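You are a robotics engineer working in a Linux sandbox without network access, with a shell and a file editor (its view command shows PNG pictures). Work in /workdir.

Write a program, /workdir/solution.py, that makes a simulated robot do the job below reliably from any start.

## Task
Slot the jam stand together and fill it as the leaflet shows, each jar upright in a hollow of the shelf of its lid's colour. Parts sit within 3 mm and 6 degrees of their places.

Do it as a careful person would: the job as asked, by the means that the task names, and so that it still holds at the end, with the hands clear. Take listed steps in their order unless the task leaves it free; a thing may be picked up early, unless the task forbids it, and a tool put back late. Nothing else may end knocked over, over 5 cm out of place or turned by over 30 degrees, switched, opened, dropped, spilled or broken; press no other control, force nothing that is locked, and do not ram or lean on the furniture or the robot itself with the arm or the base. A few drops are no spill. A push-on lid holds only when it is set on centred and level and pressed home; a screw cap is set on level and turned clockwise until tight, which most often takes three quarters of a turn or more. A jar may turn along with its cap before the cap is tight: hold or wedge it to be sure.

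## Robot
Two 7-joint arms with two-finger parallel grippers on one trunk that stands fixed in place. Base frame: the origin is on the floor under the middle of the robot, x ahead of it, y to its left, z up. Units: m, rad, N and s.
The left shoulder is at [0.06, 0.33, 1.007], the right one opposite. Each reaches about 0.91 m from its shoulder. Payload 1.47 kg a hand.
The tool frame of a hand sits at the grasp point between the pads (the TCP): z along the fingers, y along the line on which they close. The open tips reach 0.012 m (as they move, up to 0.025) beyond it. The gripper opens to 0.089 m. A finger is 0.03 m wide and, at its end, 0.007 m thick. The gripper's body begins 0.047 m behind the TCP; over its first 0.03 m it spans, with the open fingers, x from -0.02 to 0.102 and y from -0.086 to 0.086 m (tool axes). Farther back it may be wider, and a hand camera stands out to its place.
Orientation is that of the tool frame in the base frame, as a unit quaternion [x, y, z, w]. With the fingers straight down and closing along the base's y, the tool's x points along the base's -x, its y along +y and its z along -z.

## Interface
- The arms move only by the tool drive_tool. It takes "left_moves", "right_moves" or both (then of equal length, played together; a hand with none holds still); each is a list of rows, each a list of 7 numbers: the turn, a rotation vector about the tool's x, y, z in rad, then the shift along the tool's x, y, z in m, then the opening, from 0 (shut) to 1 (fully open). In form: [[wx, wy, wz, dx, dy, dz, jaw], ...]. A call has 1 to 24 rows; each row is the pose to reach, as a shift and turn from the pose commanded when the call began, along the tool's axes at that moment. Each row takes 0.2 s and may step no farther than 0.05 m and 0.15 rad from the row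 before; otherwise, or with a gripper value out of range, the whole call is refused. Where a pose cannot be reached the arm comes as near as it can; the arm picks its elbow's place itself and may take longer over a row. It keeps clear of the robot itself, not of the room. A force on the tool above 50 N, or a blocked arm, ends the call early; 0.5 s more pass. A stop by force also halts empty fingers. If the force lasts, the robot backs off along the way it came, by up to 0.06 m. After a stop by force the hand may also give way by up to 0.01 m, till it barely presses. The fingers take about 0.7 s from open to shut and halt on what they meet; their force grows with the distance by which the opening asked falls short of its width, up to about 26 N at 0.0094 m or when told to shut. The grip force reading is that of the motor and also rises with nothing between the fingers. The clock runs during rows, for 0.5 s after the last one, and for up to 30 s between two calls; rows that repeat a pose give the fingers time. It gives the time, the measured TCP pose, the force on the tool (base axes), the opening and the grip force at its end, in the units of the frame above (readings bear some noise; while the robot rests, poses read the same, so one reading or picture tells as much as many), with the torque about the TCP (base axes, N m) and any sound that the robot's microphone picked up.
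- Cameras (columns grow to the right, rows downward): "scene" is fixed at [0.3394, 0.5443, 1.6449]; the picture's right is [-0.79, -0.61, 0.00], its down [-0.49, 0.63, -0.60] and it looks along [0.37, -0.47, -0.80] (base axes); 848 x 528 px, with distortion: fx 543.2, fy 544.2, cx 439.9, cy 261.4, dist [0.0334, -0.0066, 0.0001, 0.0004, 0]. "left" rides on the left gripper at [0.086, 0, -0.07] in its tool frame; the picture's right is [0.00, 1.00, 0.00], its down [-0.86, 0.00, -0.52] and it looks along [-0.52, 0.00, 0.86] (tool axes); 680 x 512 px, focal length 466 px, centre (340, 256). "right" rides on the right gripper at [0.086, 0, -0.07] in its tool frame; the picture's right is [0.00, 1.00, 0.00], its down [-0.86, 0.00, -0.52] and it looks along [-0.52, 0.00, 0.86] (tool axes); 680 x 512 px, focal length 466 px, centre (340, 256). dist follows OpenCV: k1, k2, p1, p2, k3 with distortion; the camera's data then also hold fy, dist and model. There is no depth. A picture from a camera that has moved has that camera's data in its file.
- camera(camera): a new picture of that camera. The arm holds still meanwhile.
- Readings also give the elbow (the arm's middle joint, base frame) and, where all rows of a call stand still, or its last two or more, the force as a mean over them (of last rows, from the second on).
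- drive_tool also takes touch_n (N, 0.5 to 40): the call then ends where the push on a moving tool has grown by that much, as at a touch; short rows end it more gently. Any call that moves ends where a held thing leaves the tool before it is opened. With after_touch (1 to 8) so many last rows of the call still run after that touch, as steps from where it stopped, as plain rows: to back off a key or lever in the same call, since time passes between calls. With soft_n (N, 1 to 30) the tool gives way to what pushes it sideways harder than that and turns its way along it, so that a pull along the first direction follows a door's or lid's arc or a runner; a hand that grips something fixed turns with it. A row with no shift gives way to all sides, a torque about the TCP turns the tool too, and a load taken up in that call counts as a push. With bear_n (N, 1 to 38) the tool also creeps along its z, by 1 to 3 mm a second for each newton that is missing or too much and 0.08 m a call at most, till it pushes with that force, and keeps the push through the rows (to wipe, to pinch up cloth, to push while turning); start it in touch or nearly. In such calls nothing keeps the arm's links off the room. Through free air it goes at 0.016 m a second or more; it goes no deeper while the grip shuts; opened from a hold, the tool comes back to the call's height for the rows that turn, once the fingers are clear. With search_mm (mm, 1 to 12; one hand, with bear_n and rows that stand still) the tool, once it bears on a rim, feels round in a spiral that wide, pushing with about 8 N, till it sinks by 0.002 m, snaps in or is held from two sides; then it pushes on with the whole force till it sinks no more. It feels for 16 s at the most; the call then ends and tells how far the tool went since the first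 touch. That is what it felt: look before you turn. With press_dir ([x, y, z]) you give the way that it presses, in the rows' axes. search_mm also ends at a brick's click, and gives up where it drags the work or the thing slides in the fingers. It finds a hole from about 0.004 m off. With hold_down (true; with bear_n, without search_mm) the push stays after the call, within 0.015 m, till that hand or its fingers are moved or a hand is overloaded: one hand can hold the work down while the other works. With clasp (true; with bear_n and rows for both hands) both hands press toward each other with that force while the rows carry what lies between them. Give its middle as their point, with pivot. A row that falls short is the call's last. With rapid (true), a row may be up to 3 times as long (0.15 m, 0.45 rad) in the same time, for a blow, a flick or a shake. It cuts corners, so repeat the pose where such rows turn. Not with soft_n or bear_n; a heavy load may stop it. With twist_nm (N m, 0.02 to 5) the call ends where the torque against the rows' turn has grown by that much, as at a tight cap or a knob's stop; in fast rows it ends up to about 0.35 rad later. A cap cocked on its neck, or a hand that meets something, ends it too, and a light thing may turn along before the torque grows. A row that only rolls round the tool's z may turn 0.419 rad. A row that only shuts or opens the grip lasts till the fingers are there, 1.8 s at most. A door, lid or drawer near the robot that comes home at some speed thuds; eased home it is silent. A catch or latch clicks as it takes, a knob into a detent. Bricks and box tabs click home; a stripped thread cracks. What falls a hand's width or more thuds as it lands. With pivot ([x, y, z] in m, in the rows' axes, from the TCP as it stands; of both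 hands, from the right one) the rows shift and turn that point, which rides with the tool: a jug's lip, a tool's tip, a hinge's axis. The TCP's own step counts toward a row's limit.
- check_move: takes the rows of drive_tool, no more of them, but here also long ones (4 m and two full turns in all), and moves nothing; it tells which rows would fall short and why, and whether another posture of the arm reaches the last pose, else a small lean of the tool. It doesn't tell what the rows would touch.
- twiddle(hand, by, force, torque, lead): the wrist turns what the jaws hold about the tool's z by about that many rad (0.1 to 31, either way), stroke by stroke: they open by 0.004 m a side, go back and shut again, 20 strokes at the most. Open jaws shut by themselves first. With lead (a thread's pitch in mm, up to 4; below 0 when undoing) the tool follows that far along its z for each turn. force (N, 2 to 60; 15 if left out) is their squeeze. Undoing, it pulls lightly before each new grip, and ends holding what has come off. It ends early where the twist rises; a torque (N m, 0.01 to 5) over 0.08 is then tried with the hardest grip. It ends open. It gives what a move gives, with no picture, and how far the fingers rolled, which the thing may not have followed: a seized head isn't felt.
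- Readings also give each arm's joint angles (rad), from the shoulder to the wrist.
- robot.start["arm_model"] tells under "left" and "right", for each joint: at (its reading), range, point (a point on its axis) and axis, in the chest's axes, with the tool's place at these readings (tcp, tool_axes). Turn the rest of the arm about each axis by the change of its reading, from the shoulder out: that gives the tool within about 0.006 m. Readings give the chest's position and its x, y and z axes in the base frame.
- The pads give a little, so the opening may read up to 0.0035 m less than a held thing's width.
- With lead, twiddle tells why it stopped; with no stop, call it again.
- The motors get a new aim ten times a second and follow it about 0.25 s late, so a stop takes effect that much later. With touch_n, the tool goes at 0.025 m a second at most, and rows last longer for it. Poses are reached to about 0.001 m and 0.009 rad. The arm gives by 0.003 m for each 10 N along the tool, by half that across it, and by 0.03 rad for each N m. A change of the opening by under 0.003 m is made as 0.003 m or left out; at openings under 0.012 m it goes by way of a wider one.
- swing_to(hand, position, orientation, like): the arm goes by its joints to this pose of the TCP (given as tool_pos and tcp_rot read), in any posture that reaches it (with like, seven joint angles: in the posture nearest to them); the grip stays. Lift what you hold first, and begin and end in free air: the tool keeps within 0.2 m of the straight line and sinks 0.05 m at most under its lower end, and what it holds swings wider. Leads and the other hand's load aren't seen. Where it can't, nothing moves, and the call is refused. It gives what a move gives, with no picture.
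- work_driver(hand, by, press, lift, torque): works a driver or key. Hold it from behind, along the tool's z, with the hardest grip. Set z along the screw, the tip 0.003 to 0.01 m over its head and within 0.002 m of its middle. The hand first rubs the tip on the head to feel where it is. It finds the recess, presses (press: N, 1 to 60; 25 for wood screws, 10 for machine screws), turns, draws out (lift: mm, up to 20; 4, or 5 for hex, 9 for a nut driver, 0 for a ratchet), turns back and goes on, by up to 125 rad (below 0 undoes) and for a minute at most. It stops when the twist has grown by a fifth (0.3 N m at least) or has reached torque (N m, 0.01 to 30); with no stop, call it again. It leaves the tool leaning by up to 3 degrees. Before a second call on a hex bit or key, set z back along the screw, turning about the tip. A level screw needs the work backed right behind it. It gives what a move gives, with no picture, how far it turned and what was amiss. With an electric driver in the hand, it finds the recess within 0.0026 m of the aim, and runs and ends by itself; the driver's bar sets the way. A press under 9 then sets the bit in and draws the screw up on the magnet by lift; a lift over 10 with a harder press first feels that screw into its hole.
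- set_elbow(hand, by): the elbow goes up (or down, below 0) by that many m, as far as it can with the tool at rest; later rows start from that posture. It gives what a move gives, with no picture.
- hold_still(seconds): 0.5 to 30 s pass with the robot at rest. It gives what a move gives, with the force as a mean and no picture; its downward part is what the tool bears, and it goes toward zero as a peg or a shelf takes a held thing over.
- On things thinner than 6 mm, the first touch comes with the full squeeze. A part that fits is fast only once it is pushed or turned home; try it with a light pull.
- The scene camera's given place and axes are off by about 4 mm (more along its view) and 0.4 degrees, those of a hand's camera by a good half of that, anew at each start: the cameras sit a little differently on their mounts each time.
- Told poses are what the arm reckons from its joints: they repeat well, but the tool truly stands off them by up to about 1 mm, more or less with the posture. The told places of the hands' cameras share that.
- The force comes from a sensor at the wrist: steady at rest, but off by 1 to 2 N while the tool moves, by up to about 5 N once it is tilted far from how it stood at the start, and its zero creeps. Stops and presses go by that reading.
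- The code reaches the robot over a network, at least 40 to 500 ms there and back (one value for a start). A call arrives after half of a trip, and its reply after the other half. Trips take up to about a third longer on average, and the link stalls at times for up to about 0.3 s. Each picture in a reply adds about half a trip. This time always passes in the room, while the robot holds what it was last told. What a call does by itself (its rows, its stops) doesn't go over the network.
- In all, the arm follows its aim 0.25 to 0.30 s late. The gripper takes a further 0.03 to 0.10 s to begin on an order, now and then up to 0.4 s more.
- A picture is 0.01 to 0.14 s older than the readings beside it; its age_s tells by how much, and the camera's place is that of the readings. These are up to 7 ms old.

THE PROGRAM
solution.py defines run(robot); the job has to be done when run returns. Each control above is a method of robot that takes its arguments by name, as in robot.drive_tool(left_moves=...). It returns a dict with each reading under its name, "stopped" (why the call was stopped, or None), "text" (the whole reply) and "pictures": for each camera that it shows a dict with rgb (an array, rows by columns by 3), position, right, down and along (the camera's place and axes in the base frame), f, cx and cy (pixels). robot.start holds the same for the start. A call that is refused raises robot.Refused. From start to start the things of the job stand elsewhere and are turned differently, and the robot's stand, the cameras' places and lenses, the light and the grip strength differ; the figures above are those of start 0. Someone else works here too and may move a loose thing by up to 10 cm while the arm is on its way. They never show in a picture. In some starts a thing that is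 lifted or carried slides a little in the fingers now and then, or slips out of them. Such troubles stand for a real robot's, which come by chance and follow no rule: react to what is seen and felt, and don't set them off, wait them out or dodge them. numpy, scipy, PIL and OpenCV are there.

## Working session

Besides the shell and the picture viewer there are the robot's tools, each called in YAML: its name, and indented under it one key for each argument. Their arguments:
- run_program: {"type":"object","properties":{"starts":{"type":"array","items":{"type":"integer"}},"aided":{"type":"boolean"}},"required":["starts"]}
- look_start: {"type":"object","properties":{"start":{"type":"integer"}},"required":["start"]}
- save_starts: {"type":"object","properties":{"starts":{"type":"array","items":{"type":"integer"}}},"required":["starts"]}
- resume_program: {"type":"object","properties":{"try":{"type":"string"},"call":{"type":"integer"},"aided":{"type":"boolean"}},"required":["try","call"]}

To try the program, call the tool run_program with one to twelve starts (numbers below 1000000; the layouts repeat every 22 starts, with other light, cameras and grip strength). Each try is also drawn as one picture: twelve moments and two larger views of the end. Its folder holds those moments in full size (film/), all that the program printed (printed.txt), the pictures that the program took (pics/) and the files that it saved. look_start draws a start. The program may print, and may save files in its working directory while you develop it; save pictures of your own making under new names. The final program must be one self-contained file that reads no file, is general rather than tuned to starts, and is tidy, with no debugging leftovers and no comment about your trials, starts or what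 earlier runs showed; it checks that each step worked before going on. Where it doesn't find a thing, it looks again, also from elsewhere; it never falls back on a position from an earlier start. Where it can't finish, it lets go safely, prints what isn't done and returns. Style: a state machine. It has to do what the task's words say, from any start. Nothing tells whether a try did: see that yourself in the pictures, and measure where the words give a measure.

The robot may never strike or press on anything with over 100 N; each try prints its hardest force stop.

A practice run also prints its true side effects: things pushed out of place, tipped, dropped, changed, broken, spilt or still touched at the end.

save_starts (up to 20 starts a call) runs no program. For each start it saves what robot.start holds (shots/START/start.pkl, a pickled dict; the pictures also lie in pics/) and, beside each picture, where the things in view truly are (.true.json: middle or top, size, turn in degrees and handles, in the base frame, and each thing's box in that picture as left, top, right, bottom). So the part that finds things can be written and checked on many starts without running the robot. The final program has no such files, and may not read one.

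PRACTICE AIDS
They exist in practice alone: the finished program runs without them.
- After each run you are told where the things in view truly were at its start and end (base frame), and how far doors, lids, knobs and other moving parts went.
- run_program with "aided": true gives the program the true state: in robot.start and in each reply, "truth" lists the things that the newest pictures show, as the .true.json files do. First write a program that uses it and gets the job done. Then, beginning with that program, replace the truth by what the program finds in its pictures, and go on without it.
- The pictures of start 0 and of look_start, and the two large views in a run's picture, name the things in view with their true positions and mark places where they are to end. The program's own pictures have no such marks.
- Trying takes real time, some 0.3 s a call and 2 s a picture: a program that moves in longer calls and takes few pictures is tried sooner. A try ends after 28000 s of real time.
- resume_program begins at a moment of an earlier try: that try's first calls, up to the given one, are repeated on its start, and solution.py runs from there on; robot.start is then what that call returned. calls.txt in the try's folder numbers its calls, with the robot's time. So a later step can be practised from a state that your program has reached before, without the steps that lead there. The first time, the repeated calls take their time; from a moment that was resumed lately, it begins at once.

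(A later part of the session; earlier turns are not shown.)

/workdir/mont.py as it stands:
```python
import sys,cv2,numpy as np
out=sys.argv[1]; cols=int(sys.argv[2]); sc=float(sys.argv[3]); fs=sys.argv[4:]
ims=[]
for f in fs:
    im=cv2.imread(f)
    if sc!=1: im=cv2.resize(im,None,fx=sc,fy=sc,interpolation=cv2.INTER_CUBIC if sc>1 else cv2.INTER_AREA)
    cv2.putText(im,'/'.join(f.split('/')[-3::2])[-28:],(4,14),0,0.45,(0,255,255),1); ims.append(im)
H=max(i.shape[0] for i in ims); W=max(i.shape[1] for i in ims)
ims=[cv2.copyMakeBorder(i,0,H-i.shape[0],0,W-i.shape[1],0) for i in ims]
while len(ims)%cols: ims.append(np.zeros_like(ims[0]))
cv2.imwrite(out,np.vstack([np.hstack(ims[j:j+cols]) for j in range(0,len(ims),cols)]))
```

run_program:
  starts: [235,236,237,238,239,240,241,242,243,244,245,246]

```text
start 235: the program ran to its end; ended at 979 s after 510 calls; force stops 0; side effects: none; picture: runs/056_start235/film.png
truly, at the start (base frame, m): slate foot middle [0.605, -0.444, 0.76], turned -120.0 degrees; stepped side middle [0.7, -0.241, 0.815], turned -131.0 degrees; stepped side middle [0.671, -0.275, 0.815], turned -131.0 degrees; red jar shelf middle [0.809, -0.113, 0.768], turned -41.0 degrees; red jam jar middle [0.402, -0.54, 0.776], turned -121.0 degrees; red jam jar middle [0.389, -0.667, 0.776], turned -161.0 degrees; red jam jar middle [0.465, -0.645, 0.776], turned 159.0 degrees; orange jar shelf middle [0.866, -0.047, 0.768], turned -41.0 degrees; orange jam jar middle [0.372, -0.59, 0.776], turned -81.0 degrees; orange jam jar middle [0.448, -0.568, 0.776], turned -121.0 degrees; orange jam jar middle [0.435, -0.695, 0.776], turned -161.0 degrees; purple jar shelf middle [0.752, -0.18, 0.768], turned -41.0 degrees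; purple jam jar middle [0.342, -0.639, 0.776], turned -41.0 degrees; purple jam jar middle [0.418, -0.618, 0.776], turned -81.0 degrees; purple jam jar middle [0.495, -0.596, 0.776], turned -121.0 degrees; rimmed jar board middle [0.418, -0.618, 0.756], turned -121.0 degrees
truly, at the end (base frame, m): slate foot middle [0.605, -0.444, 0.76], turned -120.0 degrees; stepped side middle [0.652, -0.361, 0.817], turned -119.0 degrees; stepped side middle [0.558, -0.528, 0.816], turned -120.0 degrees; red jar shelf middle [0.552, -0.414, 0.811], turned -119.0 degrees; red jam jar middle [0.581, -0.364, 0.831], turned -30.0 degrees; red jam jar middle [0.552, -0.414, 0.831], turned -175.0 degrees; red jam jar middle [0.524, -0.465, 0.831], turned -80.0 degrees; orange jar shelf middle [0.605, -0.444, 0.839], turned -119.0 degrees; orange jam jar middle [0.577, -0.495, 0.859], turned 39.0 degrees; orange jam jar middle [0.605, -0.445, 0.859], turned -150.0 degrees; orange jam jar middle [0.633, -0.394, 0.859], turned -37.0 degrees; purple jar shelf middle [0.658, -0.475, 0.867], turned -120.0 degrees; purple jam jar middle [0.658, -0.474, 0.887], turned 4.0 degrees; purple jam jar middle [0.687, -0.424, 0.887], turned -51.0 degrees; purple jam jar middle [0.63, -0.525, 0.887], turned 90.0 degrees; rimmed jar board middle [0.418, -0.618, 0.756], turned -121.0 degrees
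SEAT: the side has slid in the fingers
CARRY: the part left the fingers
APPROACH: the purple jar is not where it was
The stand is built and filled.

start 236: the program ran to its end; ended at 871 s after 461 calls; force stops 0; side effects: none; picture: runs/056_start236/film.png
truly, at the start (base frame, m): slate foot middle [0.601, -0.061, 0.76], turned -84.0 degrees; stepped side middle [0.637, 0.159, 0.815], turned -85.0 degrees; stepped side middle [0.641, 0.114, 0.815], turned -85.0 degrees; red jar shelf middle [0.623, 0.326, 0.768], turned 5.0 degrees; red jam jar middle [0.567, -0.257, 0.776], turned -86.0 degrees; red jam jar middle [0.628, -0.369, 0.776], turned -126.0 degrees; red jam jar middle [0.678, -0.307, 0.776], turned -166.0 degrees; orange jar shelf middle [0.615, 0.414, 0.768], turned 5.0 degrees; orange jam jar middle [0.57, -0.315, 0.776], turned -46.0 degrees; orange jam jar middle [0.62, -0.253, 0.776], turned -86.0 degrees; orange jam jar middle [0.682, -0.365, 0.776], turned -126.0 degrees; purple jar shelf middle [0.63, 0.239, 0.768], turned 5.0 degrees; purple jam jar middle [0.574, -0.372, 0.776], turned -6.0 degrees; purple jam jar middle [0.624, -0.311, 0.776], turned -46.0 degrees; purple jam jar middle [0.674, -0.25, 0.776], turned -86.0 degrees; rimmed jar board middle [0.624, -0.311, 0.756], turned -86.0 degrees
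truly, at the end (base frame, m): slate foot middle [0.601, -0.061, 0.76], turned -84.0 degrees; stepped side middle [0.591, 0.035, 0.816], turned -84.0 degrees; stepped side middle [0.61, -0.156, 0.816], turned -85.0 degrees; red jar shelf middle [0.54, -0.067, 0.811], turned -84.0 degrees; red jam jar middle [0.534, -0.009, 0.831], turned -155.0 degrees; red jam jar middle [0.54, -0.066, 0.831], turned -150.0 degrees; red jam jar middle [0.546, -0.124, 0.831], turned -161.0 degrees; orange jar shelf middle [0.601, -0.061, 0.84], turned 96.0 degrees; orange jam jar middle [0.594, -0.004, 0.86], turned -162.0 degrees; orange jam jar middle [0.601, -0.061, 0.86], turned 54.0 degrees; purple jar shelf middle [0.661, -0.055, 0.867], turned -84.0 degrees; purple jam jar middle [0.656, 0.004, 0.887], turned -26.0 degrees
The stand is built and filled.

start 237: the program ran to its end; ended at 810 s after 461 calls; force stops 0; side effects: none; picture: runs/056_start237/film.png
truly, at the start (base frame, m): slate foot middle [0.619, 0.006, 0.76], turned -85.0 degrees; stepped side middle [0.558, 0.219, 0.815], turned -77.0 degrees; stepped side middle [0.568, 0.175, 0.815], turned -77.0 degrees; red jar shelf middle [0.521, 0.382, 0.768], turned 13.0 degrees; red jam jar middle [0.475, -0.206, 0.776], turned -87.0 degrees; red jam jar middle [0.535, -0.319, 0.776], turned -127.0 degrees; red jam jar middle [0.586, -0.258, 0.776], turned -167.0 degrees; orange jar shelf middle [0.502, 0.468, 0.768], turned 13.0 degrees; orange jam jar middle [0.478, -0.264, 0.776], turned -47.0 degrees; orange jam jar middle [0.529, -0.203, 0.776], turned -87.0 degrees; orange jam jar middle [0.589, -0.316, 0.776], turned -127.0 degrees; purple jar shelf middle [0.54, 0.297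, 0.768], turned 13.0 degrees; purple jam jar middle [0.481, -0.322, 0.776], turned -7.0 degrees; purple jam jar middle [0.532, -0.261, 0.776], turned -47.0 degrees; purple jam jar middle [0.583, -0.2, 0.776], turned -87.0 degrees; ribbed parts board middle [0.532, 0.334, 0.759], turned -77.0 degrees
truly, at the end (base frame, m): slate foot middle [0.619, 0.006, 0.76], turned -85.0 degrees; stepped side middle [0.628, -0.089, 0.816], turned -85.0 degrees; stepped side middle [0.61, 0.102, 0.816], turned -85.0 degrees; red jar shelf middle [0.558, 0.001, 0.811], turned 95.0 degrees; red jam jar middle [0.564, -0.056, 0.831], turned -21.0 degrees; red jam jar middle [0.553, 0.058, 0.831], turned 28.0 degrees; red jam jar middle [0.559, 0.0, 0.831], turned 168.0 degrees; orange jar shelf middle [0.619, 0.006, 0.839], turned -85.0 degrees; orange jam jar middle [0.624, -0.051, 0.859], turned 3.0 degrees; orange jam jar middle [0.618, 0.007, 0.859], turned 143.0 degrees; orange jam jar middle [0.614, 0.064, 0.859], turned -17.0 degrees; purple jar shelf middle [0.68, 0.012, 0.867], turned -85.0 degrees; purple jam jar middle [0.68, 0.012, 0.887], turned -2.0 degrees; purple jam jar middle [0.685, -0.046, 0.887], turned -27.0 degrees; purple jam jar middle [0.674, 0.069, 0.887], turned -112.0 degrees
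The stand is built and filled.

start 238: the program ran to its end; ended at 1078 s after 484 calls; force stops 0; side effects: none; picture: runs/056_start238/film.png
truly, at the start (base frame, m): slate foot middle [0.547, -0.414, 0.76], turned -124.0 degrees; stepped side middle [0.718, -0.242, 0.815], turned -116.0 degrees; stepped side middle [0.698, -0.282, 0.815], turned -116.0 degrees; red jar shelf middle [0.792, -0.091, 0.768], turned -26.0 degrees; red jam jar middle [0.419, -0.539, 0.776], turned -121.0 degrees; red jam jar middle [0.405, -0.667, 0.776], turned -161.0 degrees; red jam jar middle [0.481, -0.645, 0.776], turned 159.0 degrees; orange jar shelf middle [0.83, -0.012, 0.768], turned -26.0 degrees; orange jam jar middle [0.389, -0.589, 0.776], turned -81.0 degrees; orange jam jar middle [0.466, -0.568, 0.776], turned -121.0 degrees; orange jam jar middle [0.451, -0.695, 0.776], turned -161.0 degrees; purple jar shelf middle [0.753, -0.17, 0.768], turned -26.0 degrees; purple jam jar middle [0.359, -0.638, 0.776], turned -41.0 degrees; purple jam jar middle [0.435, -0.617, 0.776], turned -81.0 degrees; purple jam jar middle [0.512, -0.596, 0.776], turned -121.0 degrees; rimmed jar board middle [0.435, -0.617, 0.756], turned -121.0 degrees
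truly, at the end (base frame, m): slate foot middle [0.547, -0.414, 0.76], turned -124.0 degrees; stepped side middle [0.493, -0.493, 0.817], turned -124.0 degrees; stepped side middle [0.601, -0.335, 0.816], turned -124.0 degrees; red jar shelf middle [0.497, -0.379, 0.811], turned -124.0 degrees; red jam jar middle [0.529, -0.331, 0.831], turned -79.0 degrees; red jam jar middle [0.497, -0.38, 0.831], turned 0.0 degrees; red jam jar middle [0.465, -0.428, 0.831], turned 169.0 degrees; orange jar shelf middle [0.547, -0.414, 0.839], turned -124.0 degrees; orange jam jar middle [0.515, -0.461, 0.859], turned 30.0 degrees; orange jam jar middle [0.547, -0.414, 0.859], turned 177.0 degrees; orange jam jar middle [0.579, -0.366, 0.859], turned -45.0 degrees; purple jar shelf middle [0.598, -0.448, 0.867], turned -124.0 degrees; purple jam jar middle [0.565, -0.496, 0.887], turned -45.0 degrees; purple jam jar middle [0.63, -0.4, 0.887], turned 155.0 degrees; purple jam jar middle [0.598, -0.448, 0.887], turned -5.0 degrees; rimmed jar board middle [0.435, -0.617, 0.756], turned -121.0 degrees
CARRY: the part left the fingers
The stand is built and filled.

start 239: the program ran to its end; ended at 1133 s after 531 calls; force stops 0; side effects: none; picture: runs/056_start239/film.png
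truly, at the start (base frame, m): slate foot middle [0.549, -0.158, 0.76], turned -179.0 degrees; stepped side middle [0.617, 0.08, 0.815], turned -101.0 degrees; stepped side middle [0.608, 0.035, 0.815], turned -101.0 degrees; red jar shelf middle [0.648, 0.245, 0.768], turned -11.0 degrees; red jam jar middle [0.506, -0.337, 0.776], turned -96.0 degrees; red jam jar middle [0.548, -0.458, 0.776], turned -136.0 degrees; red jam jar middle [0.607, -0.406, 0.776], turned -176.0 degrees; orange jar shelf middle [0.664, 0.331, 0.768], turned -11.0 degrees; orange jam jar middle [0.5, -0.395, 0.776], turned -56.0 degrees; orange jam jar middle [0.56, -0.343, 0.776], turned -96.0 degrees; orange jam jar middle [0.602, -0.463, 0.776], turned -136.0 degrees; purple jar shelf middle [0.631, 0.158, 0.768], turned -11.0 degrees; purple jam jar middle [0.494, -0.453, 0.776], turned -16.0 degrees; purple jam jar middle [0.554, -0.4, 0.776], turned -56.0 degrees; purple jam jar middle [0.613, -0.348, 0.776], turned -96.0 degrees; rimmed jar board middle [0.554, -0.4, 0.756], turned -96.0 degrees
truly, at the end (base frame, m): slate foot middle [0.549, -0.158, 0.76], turned -179.0 degrees; stepped side middle [0.453, -0.159, 0.817], turned -179.0 degrees; stepped side middle [0.645, -0.157, 0.816], turned -179.0 degrees; red jar shelf middle [0.548, -0.097, 0.812], turned 1.0 degrees; red jam jar middle [0.606, -0.095, 0.832], turned 40.0 degrees; red jam jar middle [0.547, -0.096, 0.832], turned 1.0 degrees; red jam jar middle [0.49, -0.097, 0.832], turned -68.0 degrees; orange jar shelf middle [0.549, -0.158, 0.839], turned 1.0 degrees; orange jam jar middle [0.606, -0.158, 0.859], turned -25.0 degrees; orange jam jar middle [0.549, -0.158, 0.859], turned -35.0 degrees; orange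 jam jar middle [0.49, -0.158, 0.859], turned 30.0 degrees; purple jar shelf middle [0.55, -0.219, 0.867], turned 1.0 degrees; purple jam jar middle [0.608, -0.218, 0.887], turned 45.0 degrees; purple jam jar middle [0.549, -0.218, 0.887], turned 125.0 degrees; purple jam jar middle [0.492, -0.22, 0.887], turned -35.0 degrees
CARRY: the part left the fingers
The stand is built and filled.

start 240: the program ran to its end; ended at 831 s after 486 calls; force stops 0; side effects: none; picture: runs/056_start240/film.png
truly, at the start (base frame, m): slate foot middle [0.7, -0.216, 0.76], turned -89.0 degrees; stepped side middle [0.647, 0.01, 0.815], turned -100.0 degrees; stepped side middle [0.639, -0.034, 0.815], turned -100.0 degrees; red jar shelf middle [0.676, 0.176, 0.768], turned -10.0 degrees; red jam jar middle [0.597, -0.391, 0.776], turned -95.0 degrees; red jam jar middle [0.64, -0.511, 0.776], turned -135.0 degrees; red jam jar middle [0.699, -0.458, 0.776], turned -175.0 degrees; orange jar shelf middle [0.691, 0.262, 0.768], turned -10.0 degrees; orange jam jar middle [0.591, -0.449, 0.776], turned -55.0 degrees; orange jam jar middle [0.65, -0.396, 0.776], turned -95.0 degrees; orange jam jar middle [0.694, -0.516, 0.776], turned -135.0 degrees; purple jar shelf middle [0.661, 0.089, 0.768], turned -10.0 degrees; purple jam jar middle [0.586, -0.507, 0.776], turned -15.0 degrees; purple jam jar middle [0.645, -0.454, 0.776], turned -55.0 degrees; purple jam jar middle [0.704, -0.401, 0.776], turned -95.0 degrees; ribbed parts board middle [0.668, 0.126, 0.759], turned -100.0 degrees
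truly, at the end (base frame, m): slate foot middle [0.7, -0.216, 0.76], turned -89.0 degrees; stepped side middle [0.702, -0.312, 0.817], turned -89.0 degrees; stepped side middle [0.698, -0.12, 0.816], turned -89.0 degrees; red jar shelf middle [0.639, -0.217, 0.812], turned -88.0 degrees; red jam jar middle [0.637, -0.16, 0.832], turned 26.0 degrees; red jam jar middle [0.639, -0.218, 0.832], turned -119.0 degrees; red jam jar middle [0.641, -0.276, 0.831], turned -159.0 degrees; orange jar shelf middle [0.7, -0.216, 0.839], turned -88.0 degrees; orange jam jar middle [0.7, -0.216, 0.859], turned 172.0 degrees; orange jam jar middle [0.702, -0.274, 0.859], turned -94.0 degrees; orange jam jar middle [0.698, -0.158, 0.859], turned -119.0 degrees; purple jar shelf middle [0.761, -0.215, 0.867], turned 92.0 degrees; purple jam jar middle [0.759, -0.157, 0.887], turned -29.0 degrees; purple jam jar middle [0.761, -0.215, 0.887], turned 36.0 degrees; purple jam jar middle [0.763, -0.273, 0.887], turned -3.0 degrees
The stand is built and filled.

start 241: the program ran to its end; ended at 828 s after 477 calls; force stops 0; side effects: none; picture: runs/056_start241/film.png
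truly, at the start (base frame, m): slate foot middle [0.631, -0.149, 0.76], turned -95.0 degrees; stepped side middle [0.705, 0.056, 0.815], turned -90.0 degrees; stepped side middle [0.704, 0.011, 0.815], turned -90.0 degrees; red jar shelf middle [0.706, 0.224, 0.768], turned 0.0 degrees; red jam jar middle [0.575, -0.326, 0.776], turned -98.0 degrees; red jam jar middle [0.613, -0.448, 0.776], turned -138.0 degrees; red jam jar middle [0.674, -0.398, 0.776], turned -178.0 degrees; orange jar shelf middle [0.707, 0.312, 0.768], turned 0.0 degrees; orange jam jar middle [0.567, -0.383, 0.776], turned -58.0 degrees; orange jam jar middle [0.628, -0.333, 0.776], turned -98.0 degrees; orange jam jar middle [0.666, -0.455, 0.776], turned -138.0 degrees; purple jar shelf middle [0.706, 0.136, 0.768], turned 0.0 degrees; purple jam jar middle [0.559, -0.44, 0.776], turned -18.0 degrees; purple jam jar middle [0.62, -0.39, 0.776], turned -58.0 degrees; purple jam jar middle [0.682, -0.34, 0.776], turned -98.0 degrees; rimmed jar board middle [0.62, -0.39, 0.756], turned -98.0 degrees
truly, at the end (base frame, m): slate foot middle [0.631, -0.149, 0.76], turned -95.0 degrees; stepped side middle [0.623, -0.244, 0.816], turned -95.0 degrees; stepped side middle [0.638, -0.053, 0.816], turned -94.0 degrees; red jar shelf middle [0.57, -0.144, 0.811], turned -94.0 degrees; red jam jar middle [0.575, -0.086, 0.831], turned 48.0 degrees; red jam jar middle [0.57, -0.143, 0.831], turned 113.0 degrees; red jam jar middle [0.565, -0.202, 0.831], turned 178.0 degrees; orange jar shelf middle [0.631, -0.149, 0.839], turned -94.0 degrees; orange jam jar middle [0.626, -0.207, 0.859], turned 58.0 degrees; orange jam jar middle [0.631, -0.149, 0.859], turned -120.0 degrees; orange jam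 jar middle [0.635, -0.091, 0.859], turned -130.0 degrees; purple jar shelf middle [0.691, -0.154, 0.867], turned 85.0 degrees; purple jam jar middle [0.696, -0.096, 0.887], turned 83.0 degrees; purple jam jar middle [0.687, -0.211, 0.887], turned 43.0 degrees; purple jam jar middle [0.692, -0.154, 0.887], turned 138.0 degrees
CARRY: the side has slid in the fingers
GRASP: the part left the fingers
The stand is built and filled.

start 242: the program ran to its end; ended at 908 s after 501 calls; force stops 0; side effects: none; picture: runs/056_start242/film.png
truly, at the start (base frame, m): slate foot middle [0.741, -0.071, 0.76], turned -13.0 degrees; stepped side middle [0.715, 0.163, 0.815], turned -99.0 degrees; stepped side middle [0.709, 0.119, 0.815], turned -99.0 degrees; red jar shelf middle [0.741, 0.329, 0.768], turned -9.0 degrees; red jam jar middle [0.632, -0.265, 0.776], turned -94.0 degrees; red jam jar middle [0.678, -0.384, 0.776], turned -134.0 degrees; red jam jar middle [0.736, -0.33, 0.776], turned -174.0 degrees; orange jar shelf middle [0.754, 0.416, 0.768], turned -9.0 degrees; orange jam jar middle [0.628, -0.323, 0.776], turned -54.0 degrees; orange jam jar middle [0.686, -0.268, 0.776], turned -94.0 degrees; orange jam jar middle [0.732, -0.388, 0.776], turned -134.0 degrees; purple jar shelf middle [0.727, 0.242, 0.768], turned -9.0 degrees; purple jam jar middle [0.625, -0.381, 0.776], turned -14.0 degrees; purple jam jar middle [0.682, -0.326, 0.776], turned -54.0 degrees; purple jam jar middle [0.746, -0.265, 0.776], turned -77.0 degrees; copper hopper middle [0.182, -0.793, 0.773], turned 133.0 degrees
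truly, at the end (base frame, m): slate foot middle [0.741, -0.071, 0.76], turned -13.0 degrees; stepped side middle [0.834, -0.093, 0.816], turned -13.0 degrees; stepped side middle [0.648, -0.05, 0.817], turned -13.0 degrees; red jar shelf middle [0.727, -0.131, 0.812], turned -13.0 degrees; red jam jar middle [0.783, -0.144, 0.831], turned -151.0 degrees; red jam jar middle [0.671, -0.119, 0.832], turned 154.0 degrees; red jam jar middle [0.727, -0.131, 0.832], turned 50.0 degrees; orange jar shelf middle [0.741, -0.072, 0.839], turned -13.0 degrees; orange jam jar middle [0.797, -0.085, 0.859], turned -110.0 degrees; orange jam jar middle [0.741, -0.072, 0.859], turned -45.0 degrees; orange jam jar middle [0.684, -0.059, 0.859], turned -119.0 degrees; purple jar shelf middle [0.755, -0.012, 0.867], turned -13.0 degrees; purple jam jar middle [0.755, -0.012, 0.887], turned -27.0 degrees; purple jam jar middle [0.699, 0.001, 0.887], turned 8.0 degrees; purple jam jar middle [0.811, -0.025, 0.887], turned -45.0 degrees
CARRY: the part left the fingers
The stand is built and filled.

start 243: the program ran to its end; ended at 942 s after 505 calls; force stops 0; side effects: none; picture: runs/056_start243/film.png
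truly, at the start (base frame, m): slate foot middle [0.494, -0.031, 0.76], turned -173.0 degrees; stepped side middle [0.42, 0.192, 0.815], turned -79.0 degrees; stepped side middle [0.428, 0.148, 0.815], turned -79.0 degrees; red jar shelf middle [0.389, 0.358, 0.768], turned 11.0 degrees; red jam jar middle [0.461, -0.227, 0.776], turned -72.0 degrees; red jam jar middle [0.549, -0.321, 0.776], turned -112.0 degrees; red jam jar middle [0.582, -0.249, 0.776], turned -152.0 degrees; orange jar shelf middle [0.373, 0.444, 0.768], turned 11.0 degrees; orange jam jar middle [0.479, -0.282, 0.776], turned -32.0 degrees; orange jam jar middle [0.512, -0.21, 0.776], turned -72.0 degrees; orange jam jar middle [0.6, -0.304, 0.776], turned -112.0 degrees; purple jar shelf middle [0.405, 0.271, 0.768], turned 11.0 degrees; purple jam jar middle [0.497, -0.338, 0.776], turned 8.0 degrees; purple jam jar middle [0.53, -0.266, 0.776], turned -32.0 degrees; purple jam jar middle [0.563, -0.193, 0.776], turned -72.0 degrees; rimmed jar board middle [0.53, -0.266, 0.756], turned -72.0 degrees
truly, at the end (base frame, m): slate foot middle [0.494, -0.031, 0.76], turned -173.0 degrees; stepped side middle [0.399, -0.042, 0.816], turned -174.0 degrees; stepped side middle [0.59, -0.02, 0.816], turned -173.0 degrees; red jar shelf middle [0.487, 0.03, 0.811], turned -173.0 degrees; red jam jar middle [0.545, 0.038, 0.831], turned -80.0 degrees; red jam jar middle [0.487, 0.031, 0.831], turned 14.0 degrees; red jam jar middle [0.43, 0.024, 0.831], turned 51.0 degrees; orange jar shelf middle [0.494, -0.031, 0.839], turned 6.0 degrees; orange jam jar middle [0.437, -0.037, 0.859], turned -55.0 degrees; orange jam jar middle [0.495, -0.031, 0.859], turned -155.0 degrees; orange jam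 jar middle [0.552, -0.025, 0.859], turned 135.0 degrees; purple jar shelf middle [0.502, -0.091, 0.867], turned -174.0 degrees; purple jam jar middle [0.502, -0.092, 0.887], turned -132.0 degrees; purple jam jar middle [0.445, -0.097, 0.887], turned -70.0 degrees; purple jam jar middle [0.559, -0.085, 0.887], turned -110.0 degrees
CARRY: the side has slid in the fingers
APPROACH: the side is not where it was
APPROACH: the side is not where it was
The stand is built and filled.

start 244: the program ran to its end; ended at 1011 s after 548 calls; force stops 0; side effects: none; picture: runs/056_start244/film.png
truly, at the start (base frame, m): slate foot middle [0.404, -0.063, 0.76], turned -81.0 degrees; stepped side middle [0.342, 0.152, 0.815], turned -92.0 degrees; stepped side middle [0.34, 0.107, 0.815], turned -92.0 degrees; red jar shelf middle [0.347, 0.32, 0.768], turned -2.0 degrees; red jam jar middle [0.287, -0.256, 0.776], turned -89.0 degrees; red jam jar middle [0.343, -0.371, 0.776], turned -129.0 degrees; red jam jar middle [0.396, -0.312, 0.776], turned -169.0 degrees; orange jar shelf middle [0.349, 0.408, 0.768], turned -2.0 degrees; orange jam jar middle [0.288, -0.314, 0.776], turned -49.0 degrees; orange jam jar middle [0.341, -0.255, 0.776], turned -89.0 degrees; orange jam jar middle [0.397, -0.37, 0.776], turned -129.0 degrees; purple jar shelf middle [0.344, 0.232, 0.768], turned -2.0 degrees; purple jam jar middle [0.289, -0.372, 0.776], turned -9.0 degrees; purple jam jar middle [0.342, -0.313, 0.776], turned -49.0 degrees; purple jam jar middle [0.395, -0.254, 0.776], turned -89.0 degrees; leaflet middle [0.649, 0.005, 0.883], turned -89.0 degrees
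truly, at the end (base frame, m): slate foot middle [0.404, -0.063, 0.76], turned -81.0 degrees; stepped side middle [0.418, -0.158, 0.816], turned -82.0 degrees; stepped side middle [0.39, 0.032, 0.816], turned -82.0 degrees; red jar shelf middle [0.344, -0.072, 0.811], turned -81.0 degrees; red jam jar middle [0.344, -0.071, 0.831], turned -155.0 degrees; red jam jar middle [0.353, -0.128, 0.831], turned -90.0 degrees; red jam jar middle [0.335, -0.014, 0.831], turned -115.0 degrees; orange jar shelf middle [0.404, -0.063, 0.839], turned -82.0 degrees; orange jam jar middle [0.396, -0.006, 0.859], turned -130.0 degrees; orange jam jar middle [0.405, -0.063, 0.859], turned -84.0 degrees; orange jam jar middle [0.413, -0.12, 0.859], turned -15.0 degrees; purple jar shelf middle [0.465, -0.054, 0.867], turned -82.0 degrees; purple jam jar middle [0.473, -0.112, 0.887], turned -31.0 degrees; purple jam jar middle [0.464, -0.055, 0.887], turned -71.0 degrees; purple jam jar middle [0.456, 0.003, 0.888], turned -111.0 degrees
CARRY: the side has slid in the fingers
The stand is built and filled.

start 245: the program ran to its end; ended at 942 s after 470 calls; force stops 0; side effects: none; picture: runs/056_start245/film.png
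truly, at the start (base frame, m): slate foot middle [0.621, -0.042, 0.76], turned -82.0 degrees; stepped side middle [0.562, 0.169, 0.815], turned -82.0 degrees; stepped side middle [0.568, 0.125, 0.815], turned -82.0 degrees; red jar shelf middle [0.539, 0.336, 0.768], turned 8.0 degrees; red jam jar middle [0.606, -0.229, 0.776], turned -90.0 degrees; red jam jar middle [0.661, -0.344, 0.776], turned -130.0 degrees; red jam jar middle [0.715, -0.286, 0.776], turned -170.0 degrees; orange jar shelf middle [0.527, 0.423, 0.768], turned 8.0 degrees; orange jam jar middle [0.607, -0.287, 0.776], turned -50.0 degrees; orange jam jar middle [0.66, -0.228, 0.776], turned -90.0 degrees; orange jam jar middle [0.721, -0.351, 0.776], turned 76.0 degrees; purple jar shelf middle [0.551, 0.249, 0.768], turned 8.0 degrees; purple jam jar middle [0.607, -0.345, 0.776], turned -10.0 degrees; purple jam jar middle [0.661, -0.286, 0.776], turned -50.0 degrees; purple jam jar middle [0.714, -0.228, 0.776], turned -90.0 degrees; copper hopper middle [0.233, -0.858, 0.773], turned 145.0 degrees
truly, at the end (base frame, m): slate foot middle [0.621, -0.042, 0.76], turned -82.0 degrees; stepped side middle [0.607, 0.053, 0.816], turned -82.0 degrees; stepped side middle [0.635, -0.137, 0.816], turned -82.0 degrees; red jar shelf middle [0.561, -0.051, 0.811], turned -82.0 degrees; red jam jar middle [0.56, -0.05, 0.831], turned 56.0 degrees; red jam jar middle [0.552, 0.007, 0.832], turned 30.0 degrees; red jam jar middle [0.569, -0.108, 0.831], turned -148.0 degrees; orange jar shelf middle [0.621, -0.042, 0.839], turned -81.0 degrees; orange jam jar middle [0.612, 0.016, 0.859], turned -133.0 degrees; orange jam jar middle [0.62, -0.042, 0.859], turned 55.0 degrees; orange jam jar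 middle [0.63, -0.099, 0.859], turned 99.0 degrees; purple jar shelf middle [0.681, -0.033, 0.867], turned -81.0 degrees; purple jam jar middle [0.69, -0.09, 0.887], turned -46.0 degrees; purple jam jar middle [0.672, 0.025, 0.887], turned -176.0 degrees; purple jam jar middle [0.681, -0.033, 0.887], turned -99.0 degrees
CARRY: the part left the fingers
The stand is built and filled.

start 246: the program ran to its end; ended at 966 s after 486 calls; force stops 0; side effects: none; picture: runs/056_start246/film.png
truly, at the start (base frame, m): slate foot middle [0.564, -0.044, 0.76], turned -78.0 degrees; stepped side middle [0.533, 0.168, 0.815], turned -87.0 degrees; stepped side middle [0.536, 0.123, 0.815], turned -87.0 degrees; red jar shelf middle [0.523, 0.335, 0.768], turned 3.0 degrees; red jam jar middle [0.503, -0.236, 0.776], turned -85.0 degrees; red jam jar middle [0.566, -0.347, 0.776], turned -125.0 degrees; red jam jar middle [0.615, -0.284, 0.776], turned -165.0 degrees; orange jar shelf middle [0.518, 0.423, 0.768], turned 3.0 degrees; orange jam jar middle [0.508, -0.294, 0.776], turned -45.0 degrees; orange jam jar middle [0.556, -0.231, 0.776], turned -85.0 degrees; orange jam jar middle [0.62, -0.342, 0.776], turned -125.0 degrees; purple jar shelf middle [0.529, 0.248, 0.768], turned 3.0 degrees; purple jam jar middle [0.513, -0.351, 0.776], turned -5.0 degrees; purple jam jar middle [0.561, -0.289, 0.776], turned -45.0 degrees; purple jam jar middle [0.61, -0.227, 0.776], turned -85.0 degrees; rimmed jar board middle [0.561, -0.289, 0.756], turned -85.0 degrees
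truly, at the end (base frame, m): slate foot middle [0.564, -0.044, 0.76], turned -78.0 degrees; stepped side middle [0.585, -0.138, 0.816], turned -78.0 degrees; stepped side middle [0.544, 0.05, 0.816], turned -78.0 degrees; red jar shelf middle [0.505, -0.057, 0.811], turned -78.0 degrees; red jam jar middle [0.504, -0.057, 0.831], turned -165.0 degrees; red jam jar middle [0.517, -0.113, 0.831], turned 22.0 degrees; red jam jar middle [0.493, 0.0, 0.831], turned 87.0 degrees; orange jar shelf middle [0.564, -0.044, 0.839], turned -78.0 degrees; orange jam jar middle [0.576, -0.1, 0.859], turned 72.0 degrees; orange jam jar middle [0.565, -0.045, 0.859], turned -118.0 degrees; orange jam jar middle [0.552, 0.013, 0.859], turned 171.0 degrees; purple jar shelf middle [0.624, -0.031, 0.867], turned -78.0 degrees; purple jam jar middle [0.624, -0.031, 0.887], turned -23.0 degrees; purple jam jar middle [0.612, 0.026, 0.888], turned -18.0 degrees; purple jam jar middle [0.636, -0.087, 0.887], turned -44.0 degrees
APPROACH: the red jar is not where it was
APPROACH: the red jar is not where it was
The stand is built and filled.
```

```bash
cd /workdir && md5sum solution.py && wc -l solution.py && ls runs/056_start236 && ls runs/056_start236/pics/*.png | tail -8 && ls runs/056_start236/film && tail -30 runs/056_start236/printed.txt
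```

```text
7b83b8c2c939cdef1c3d504e2b6f5e80  solution.py
2195 solution.py
calls.txt
film
film.png
pics
printed.txt
solution.py
runs/056_start236/pics/480_right.png
runs/056_start236/pics/483_right.png
runs/056_start236/pics/489_right.png
runs/056_start236/pics/492_right.png
runs/056_start236/pics/500_right.png
runs/056_start236/pics/503_right.png
runs/056_start236/pics/505_right.png
runs/056_start236/pics/509_right.png
00_0s.png
01_43s.png
02_72s.png
03_115s.png
04_160s.png
05_220s.png
06_280s.png
07_395s.png
08_543s.png
09_707s.png
10_784s.png
11_871s.png
The stand is built and filled.
```

```bash
cd /workdir && python3 mont.py tmp/a.png 2 0.9 runs/056_start236/pics/500_right.png runs/056_start236/pics/503_right.png runs/056_start236/pics/505_right.png runs/056_start236/pics/509_right.png && ls -la tmp/a.png
```

```text
-rw-r--r-- 1 agent agent 1569580 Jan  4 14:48 tmp/a.png
```

View /workdir/runs/056_start236/film.png

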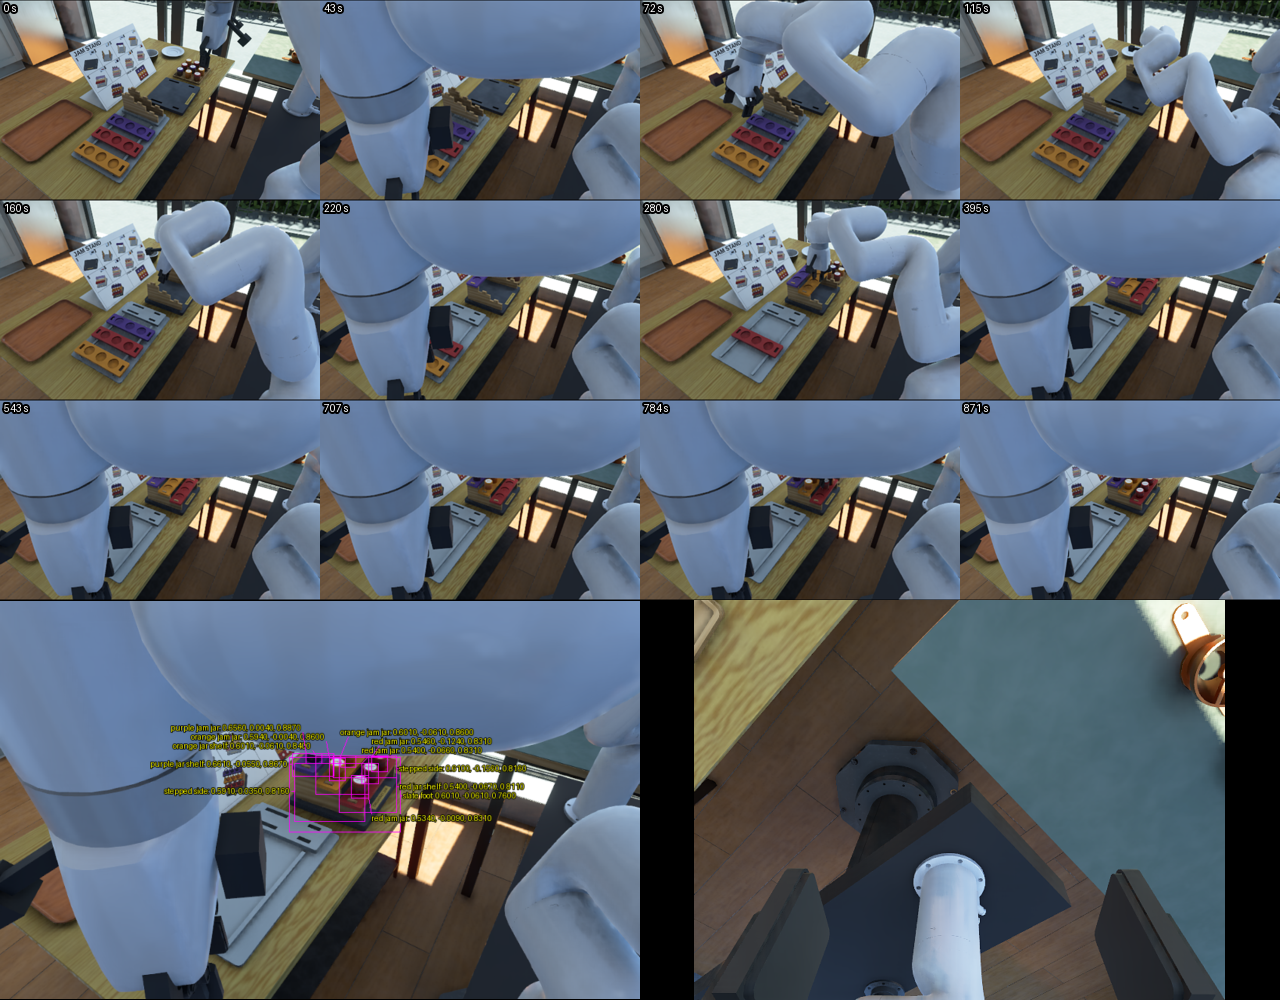

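View /workdir/tmp/a.png

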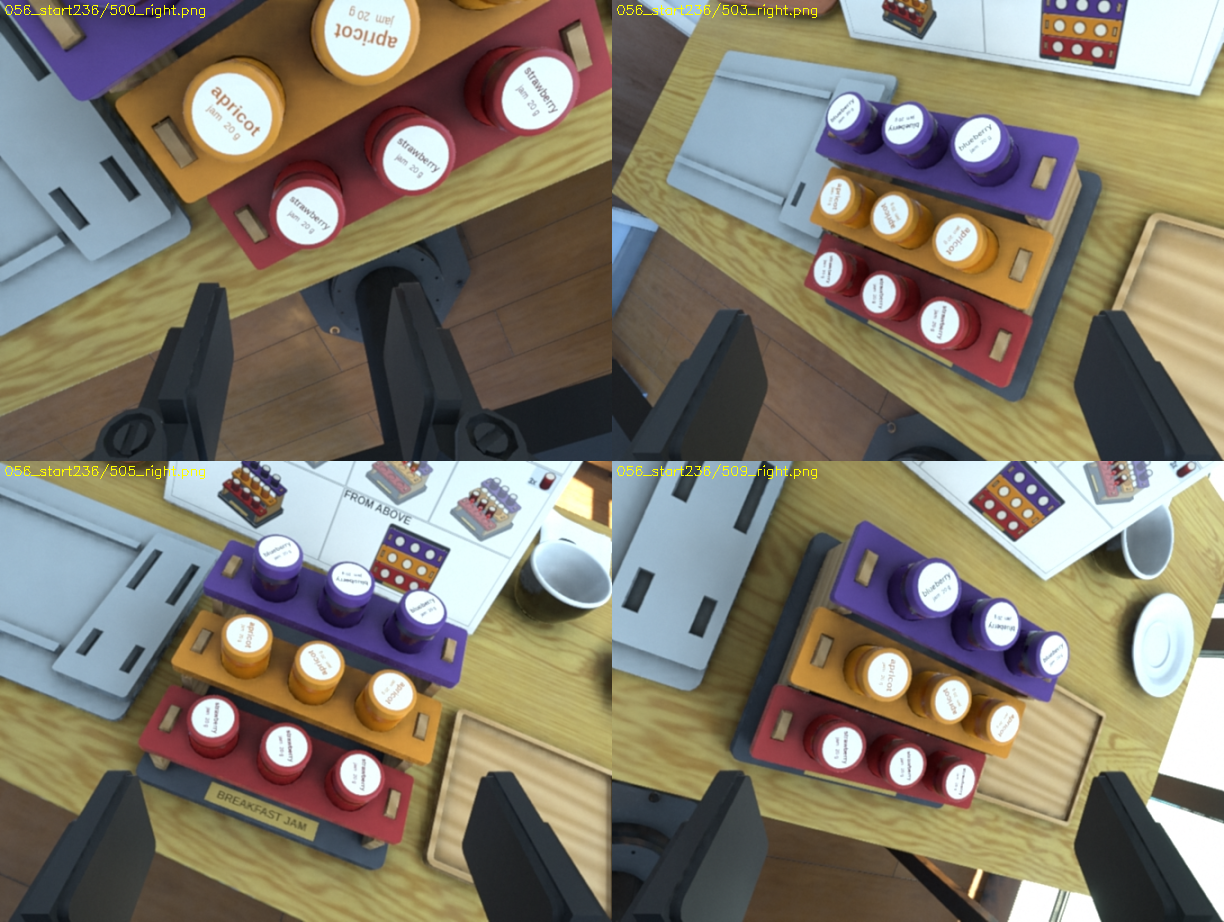

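```bash
cd /workdir && for d in runs/056_start*; do cmp -s solution.py $d/solution.py && echo "$d same: $(tail -1 $d/printed.txt)"; done; grep -nE "^(import|from) " solution.py; grep -nE "open\(|imwrite|imread|np\.(load|save)|pickle|truth|TODO|DEBUG" solution.py; python3 -m py_compile solution.py && echo compiled; for d in runs/056_start*; do echo "== $d"; cat $d/printed.txt; done
```

```text
runs/056_start235 same: The stand is built and filled.
runs/056_start236 same: The stand is built and filled.
runs/056_start237 same: The stand is built and filled.
runs/056_start238 same: The stand is built and filled.
runs/056_start239 same: The stand is built and filled.
runs/056_start240 same: The stand is built and filled.
runs/056_start241 same: The stand is built and filled.
runs/056_start242 same: The stand is built and filled.
runs/056_start243 same: The stand is built and filled.
runs/056_start244 same: The stand is built and filled.
runs/056_start245 same: The stand is built and filled.
runs/056_start246 same: The stand is built and filled.
7:import contextlib
8:import copy
9:import itertools
10:from collections import Counter
11:from dataclasses import dataclass, replace
12:from enum import Enum, auto
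14:import cv2
15:import numpy as np
16:from scipy.spatial.transform import Rotation
compiled
== runs/056_start235
SEAT: the side has slid in the fingers
CARRY: the part left the fingers
APPROACH: the purple jar is not where it was
The stand is built and filled.
== runs/056_start236
The stand is built and filled.
== runs/056_start237
The stand is built and filled.
== runs/056_start238
CARRY: the part left the fingers
The stand is built and filled.
== runs/056_start239
CARRY: the part left the fingers
The stand is built and filled.
== runs/056_start240
The stand is built and filled.
== runs/056_start241
CARRY: the side has slid in the fingers
GRASP: the part left the fingers
The stand is built and filled.
== runs/056_start242
CARRY: the part left the fingers
The stand is built and filled.
== runs/056_start243
CARRY: the side has slid in the fingers
APPROACH: the side is not where it was
APPROACH: the side is not where it was
The stand is built and filled.
== runs/056_start244
CARRY: the side has slid in the fingers
The stand is built and filled.
== runs/056_start245
CARRY: the part left the fingers
The stand is built and filled.
== runs/056_start246
APPROACH: the red jar is not where it was
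APPROACH: the red jar is not where it was
The stand is built and filled.
```

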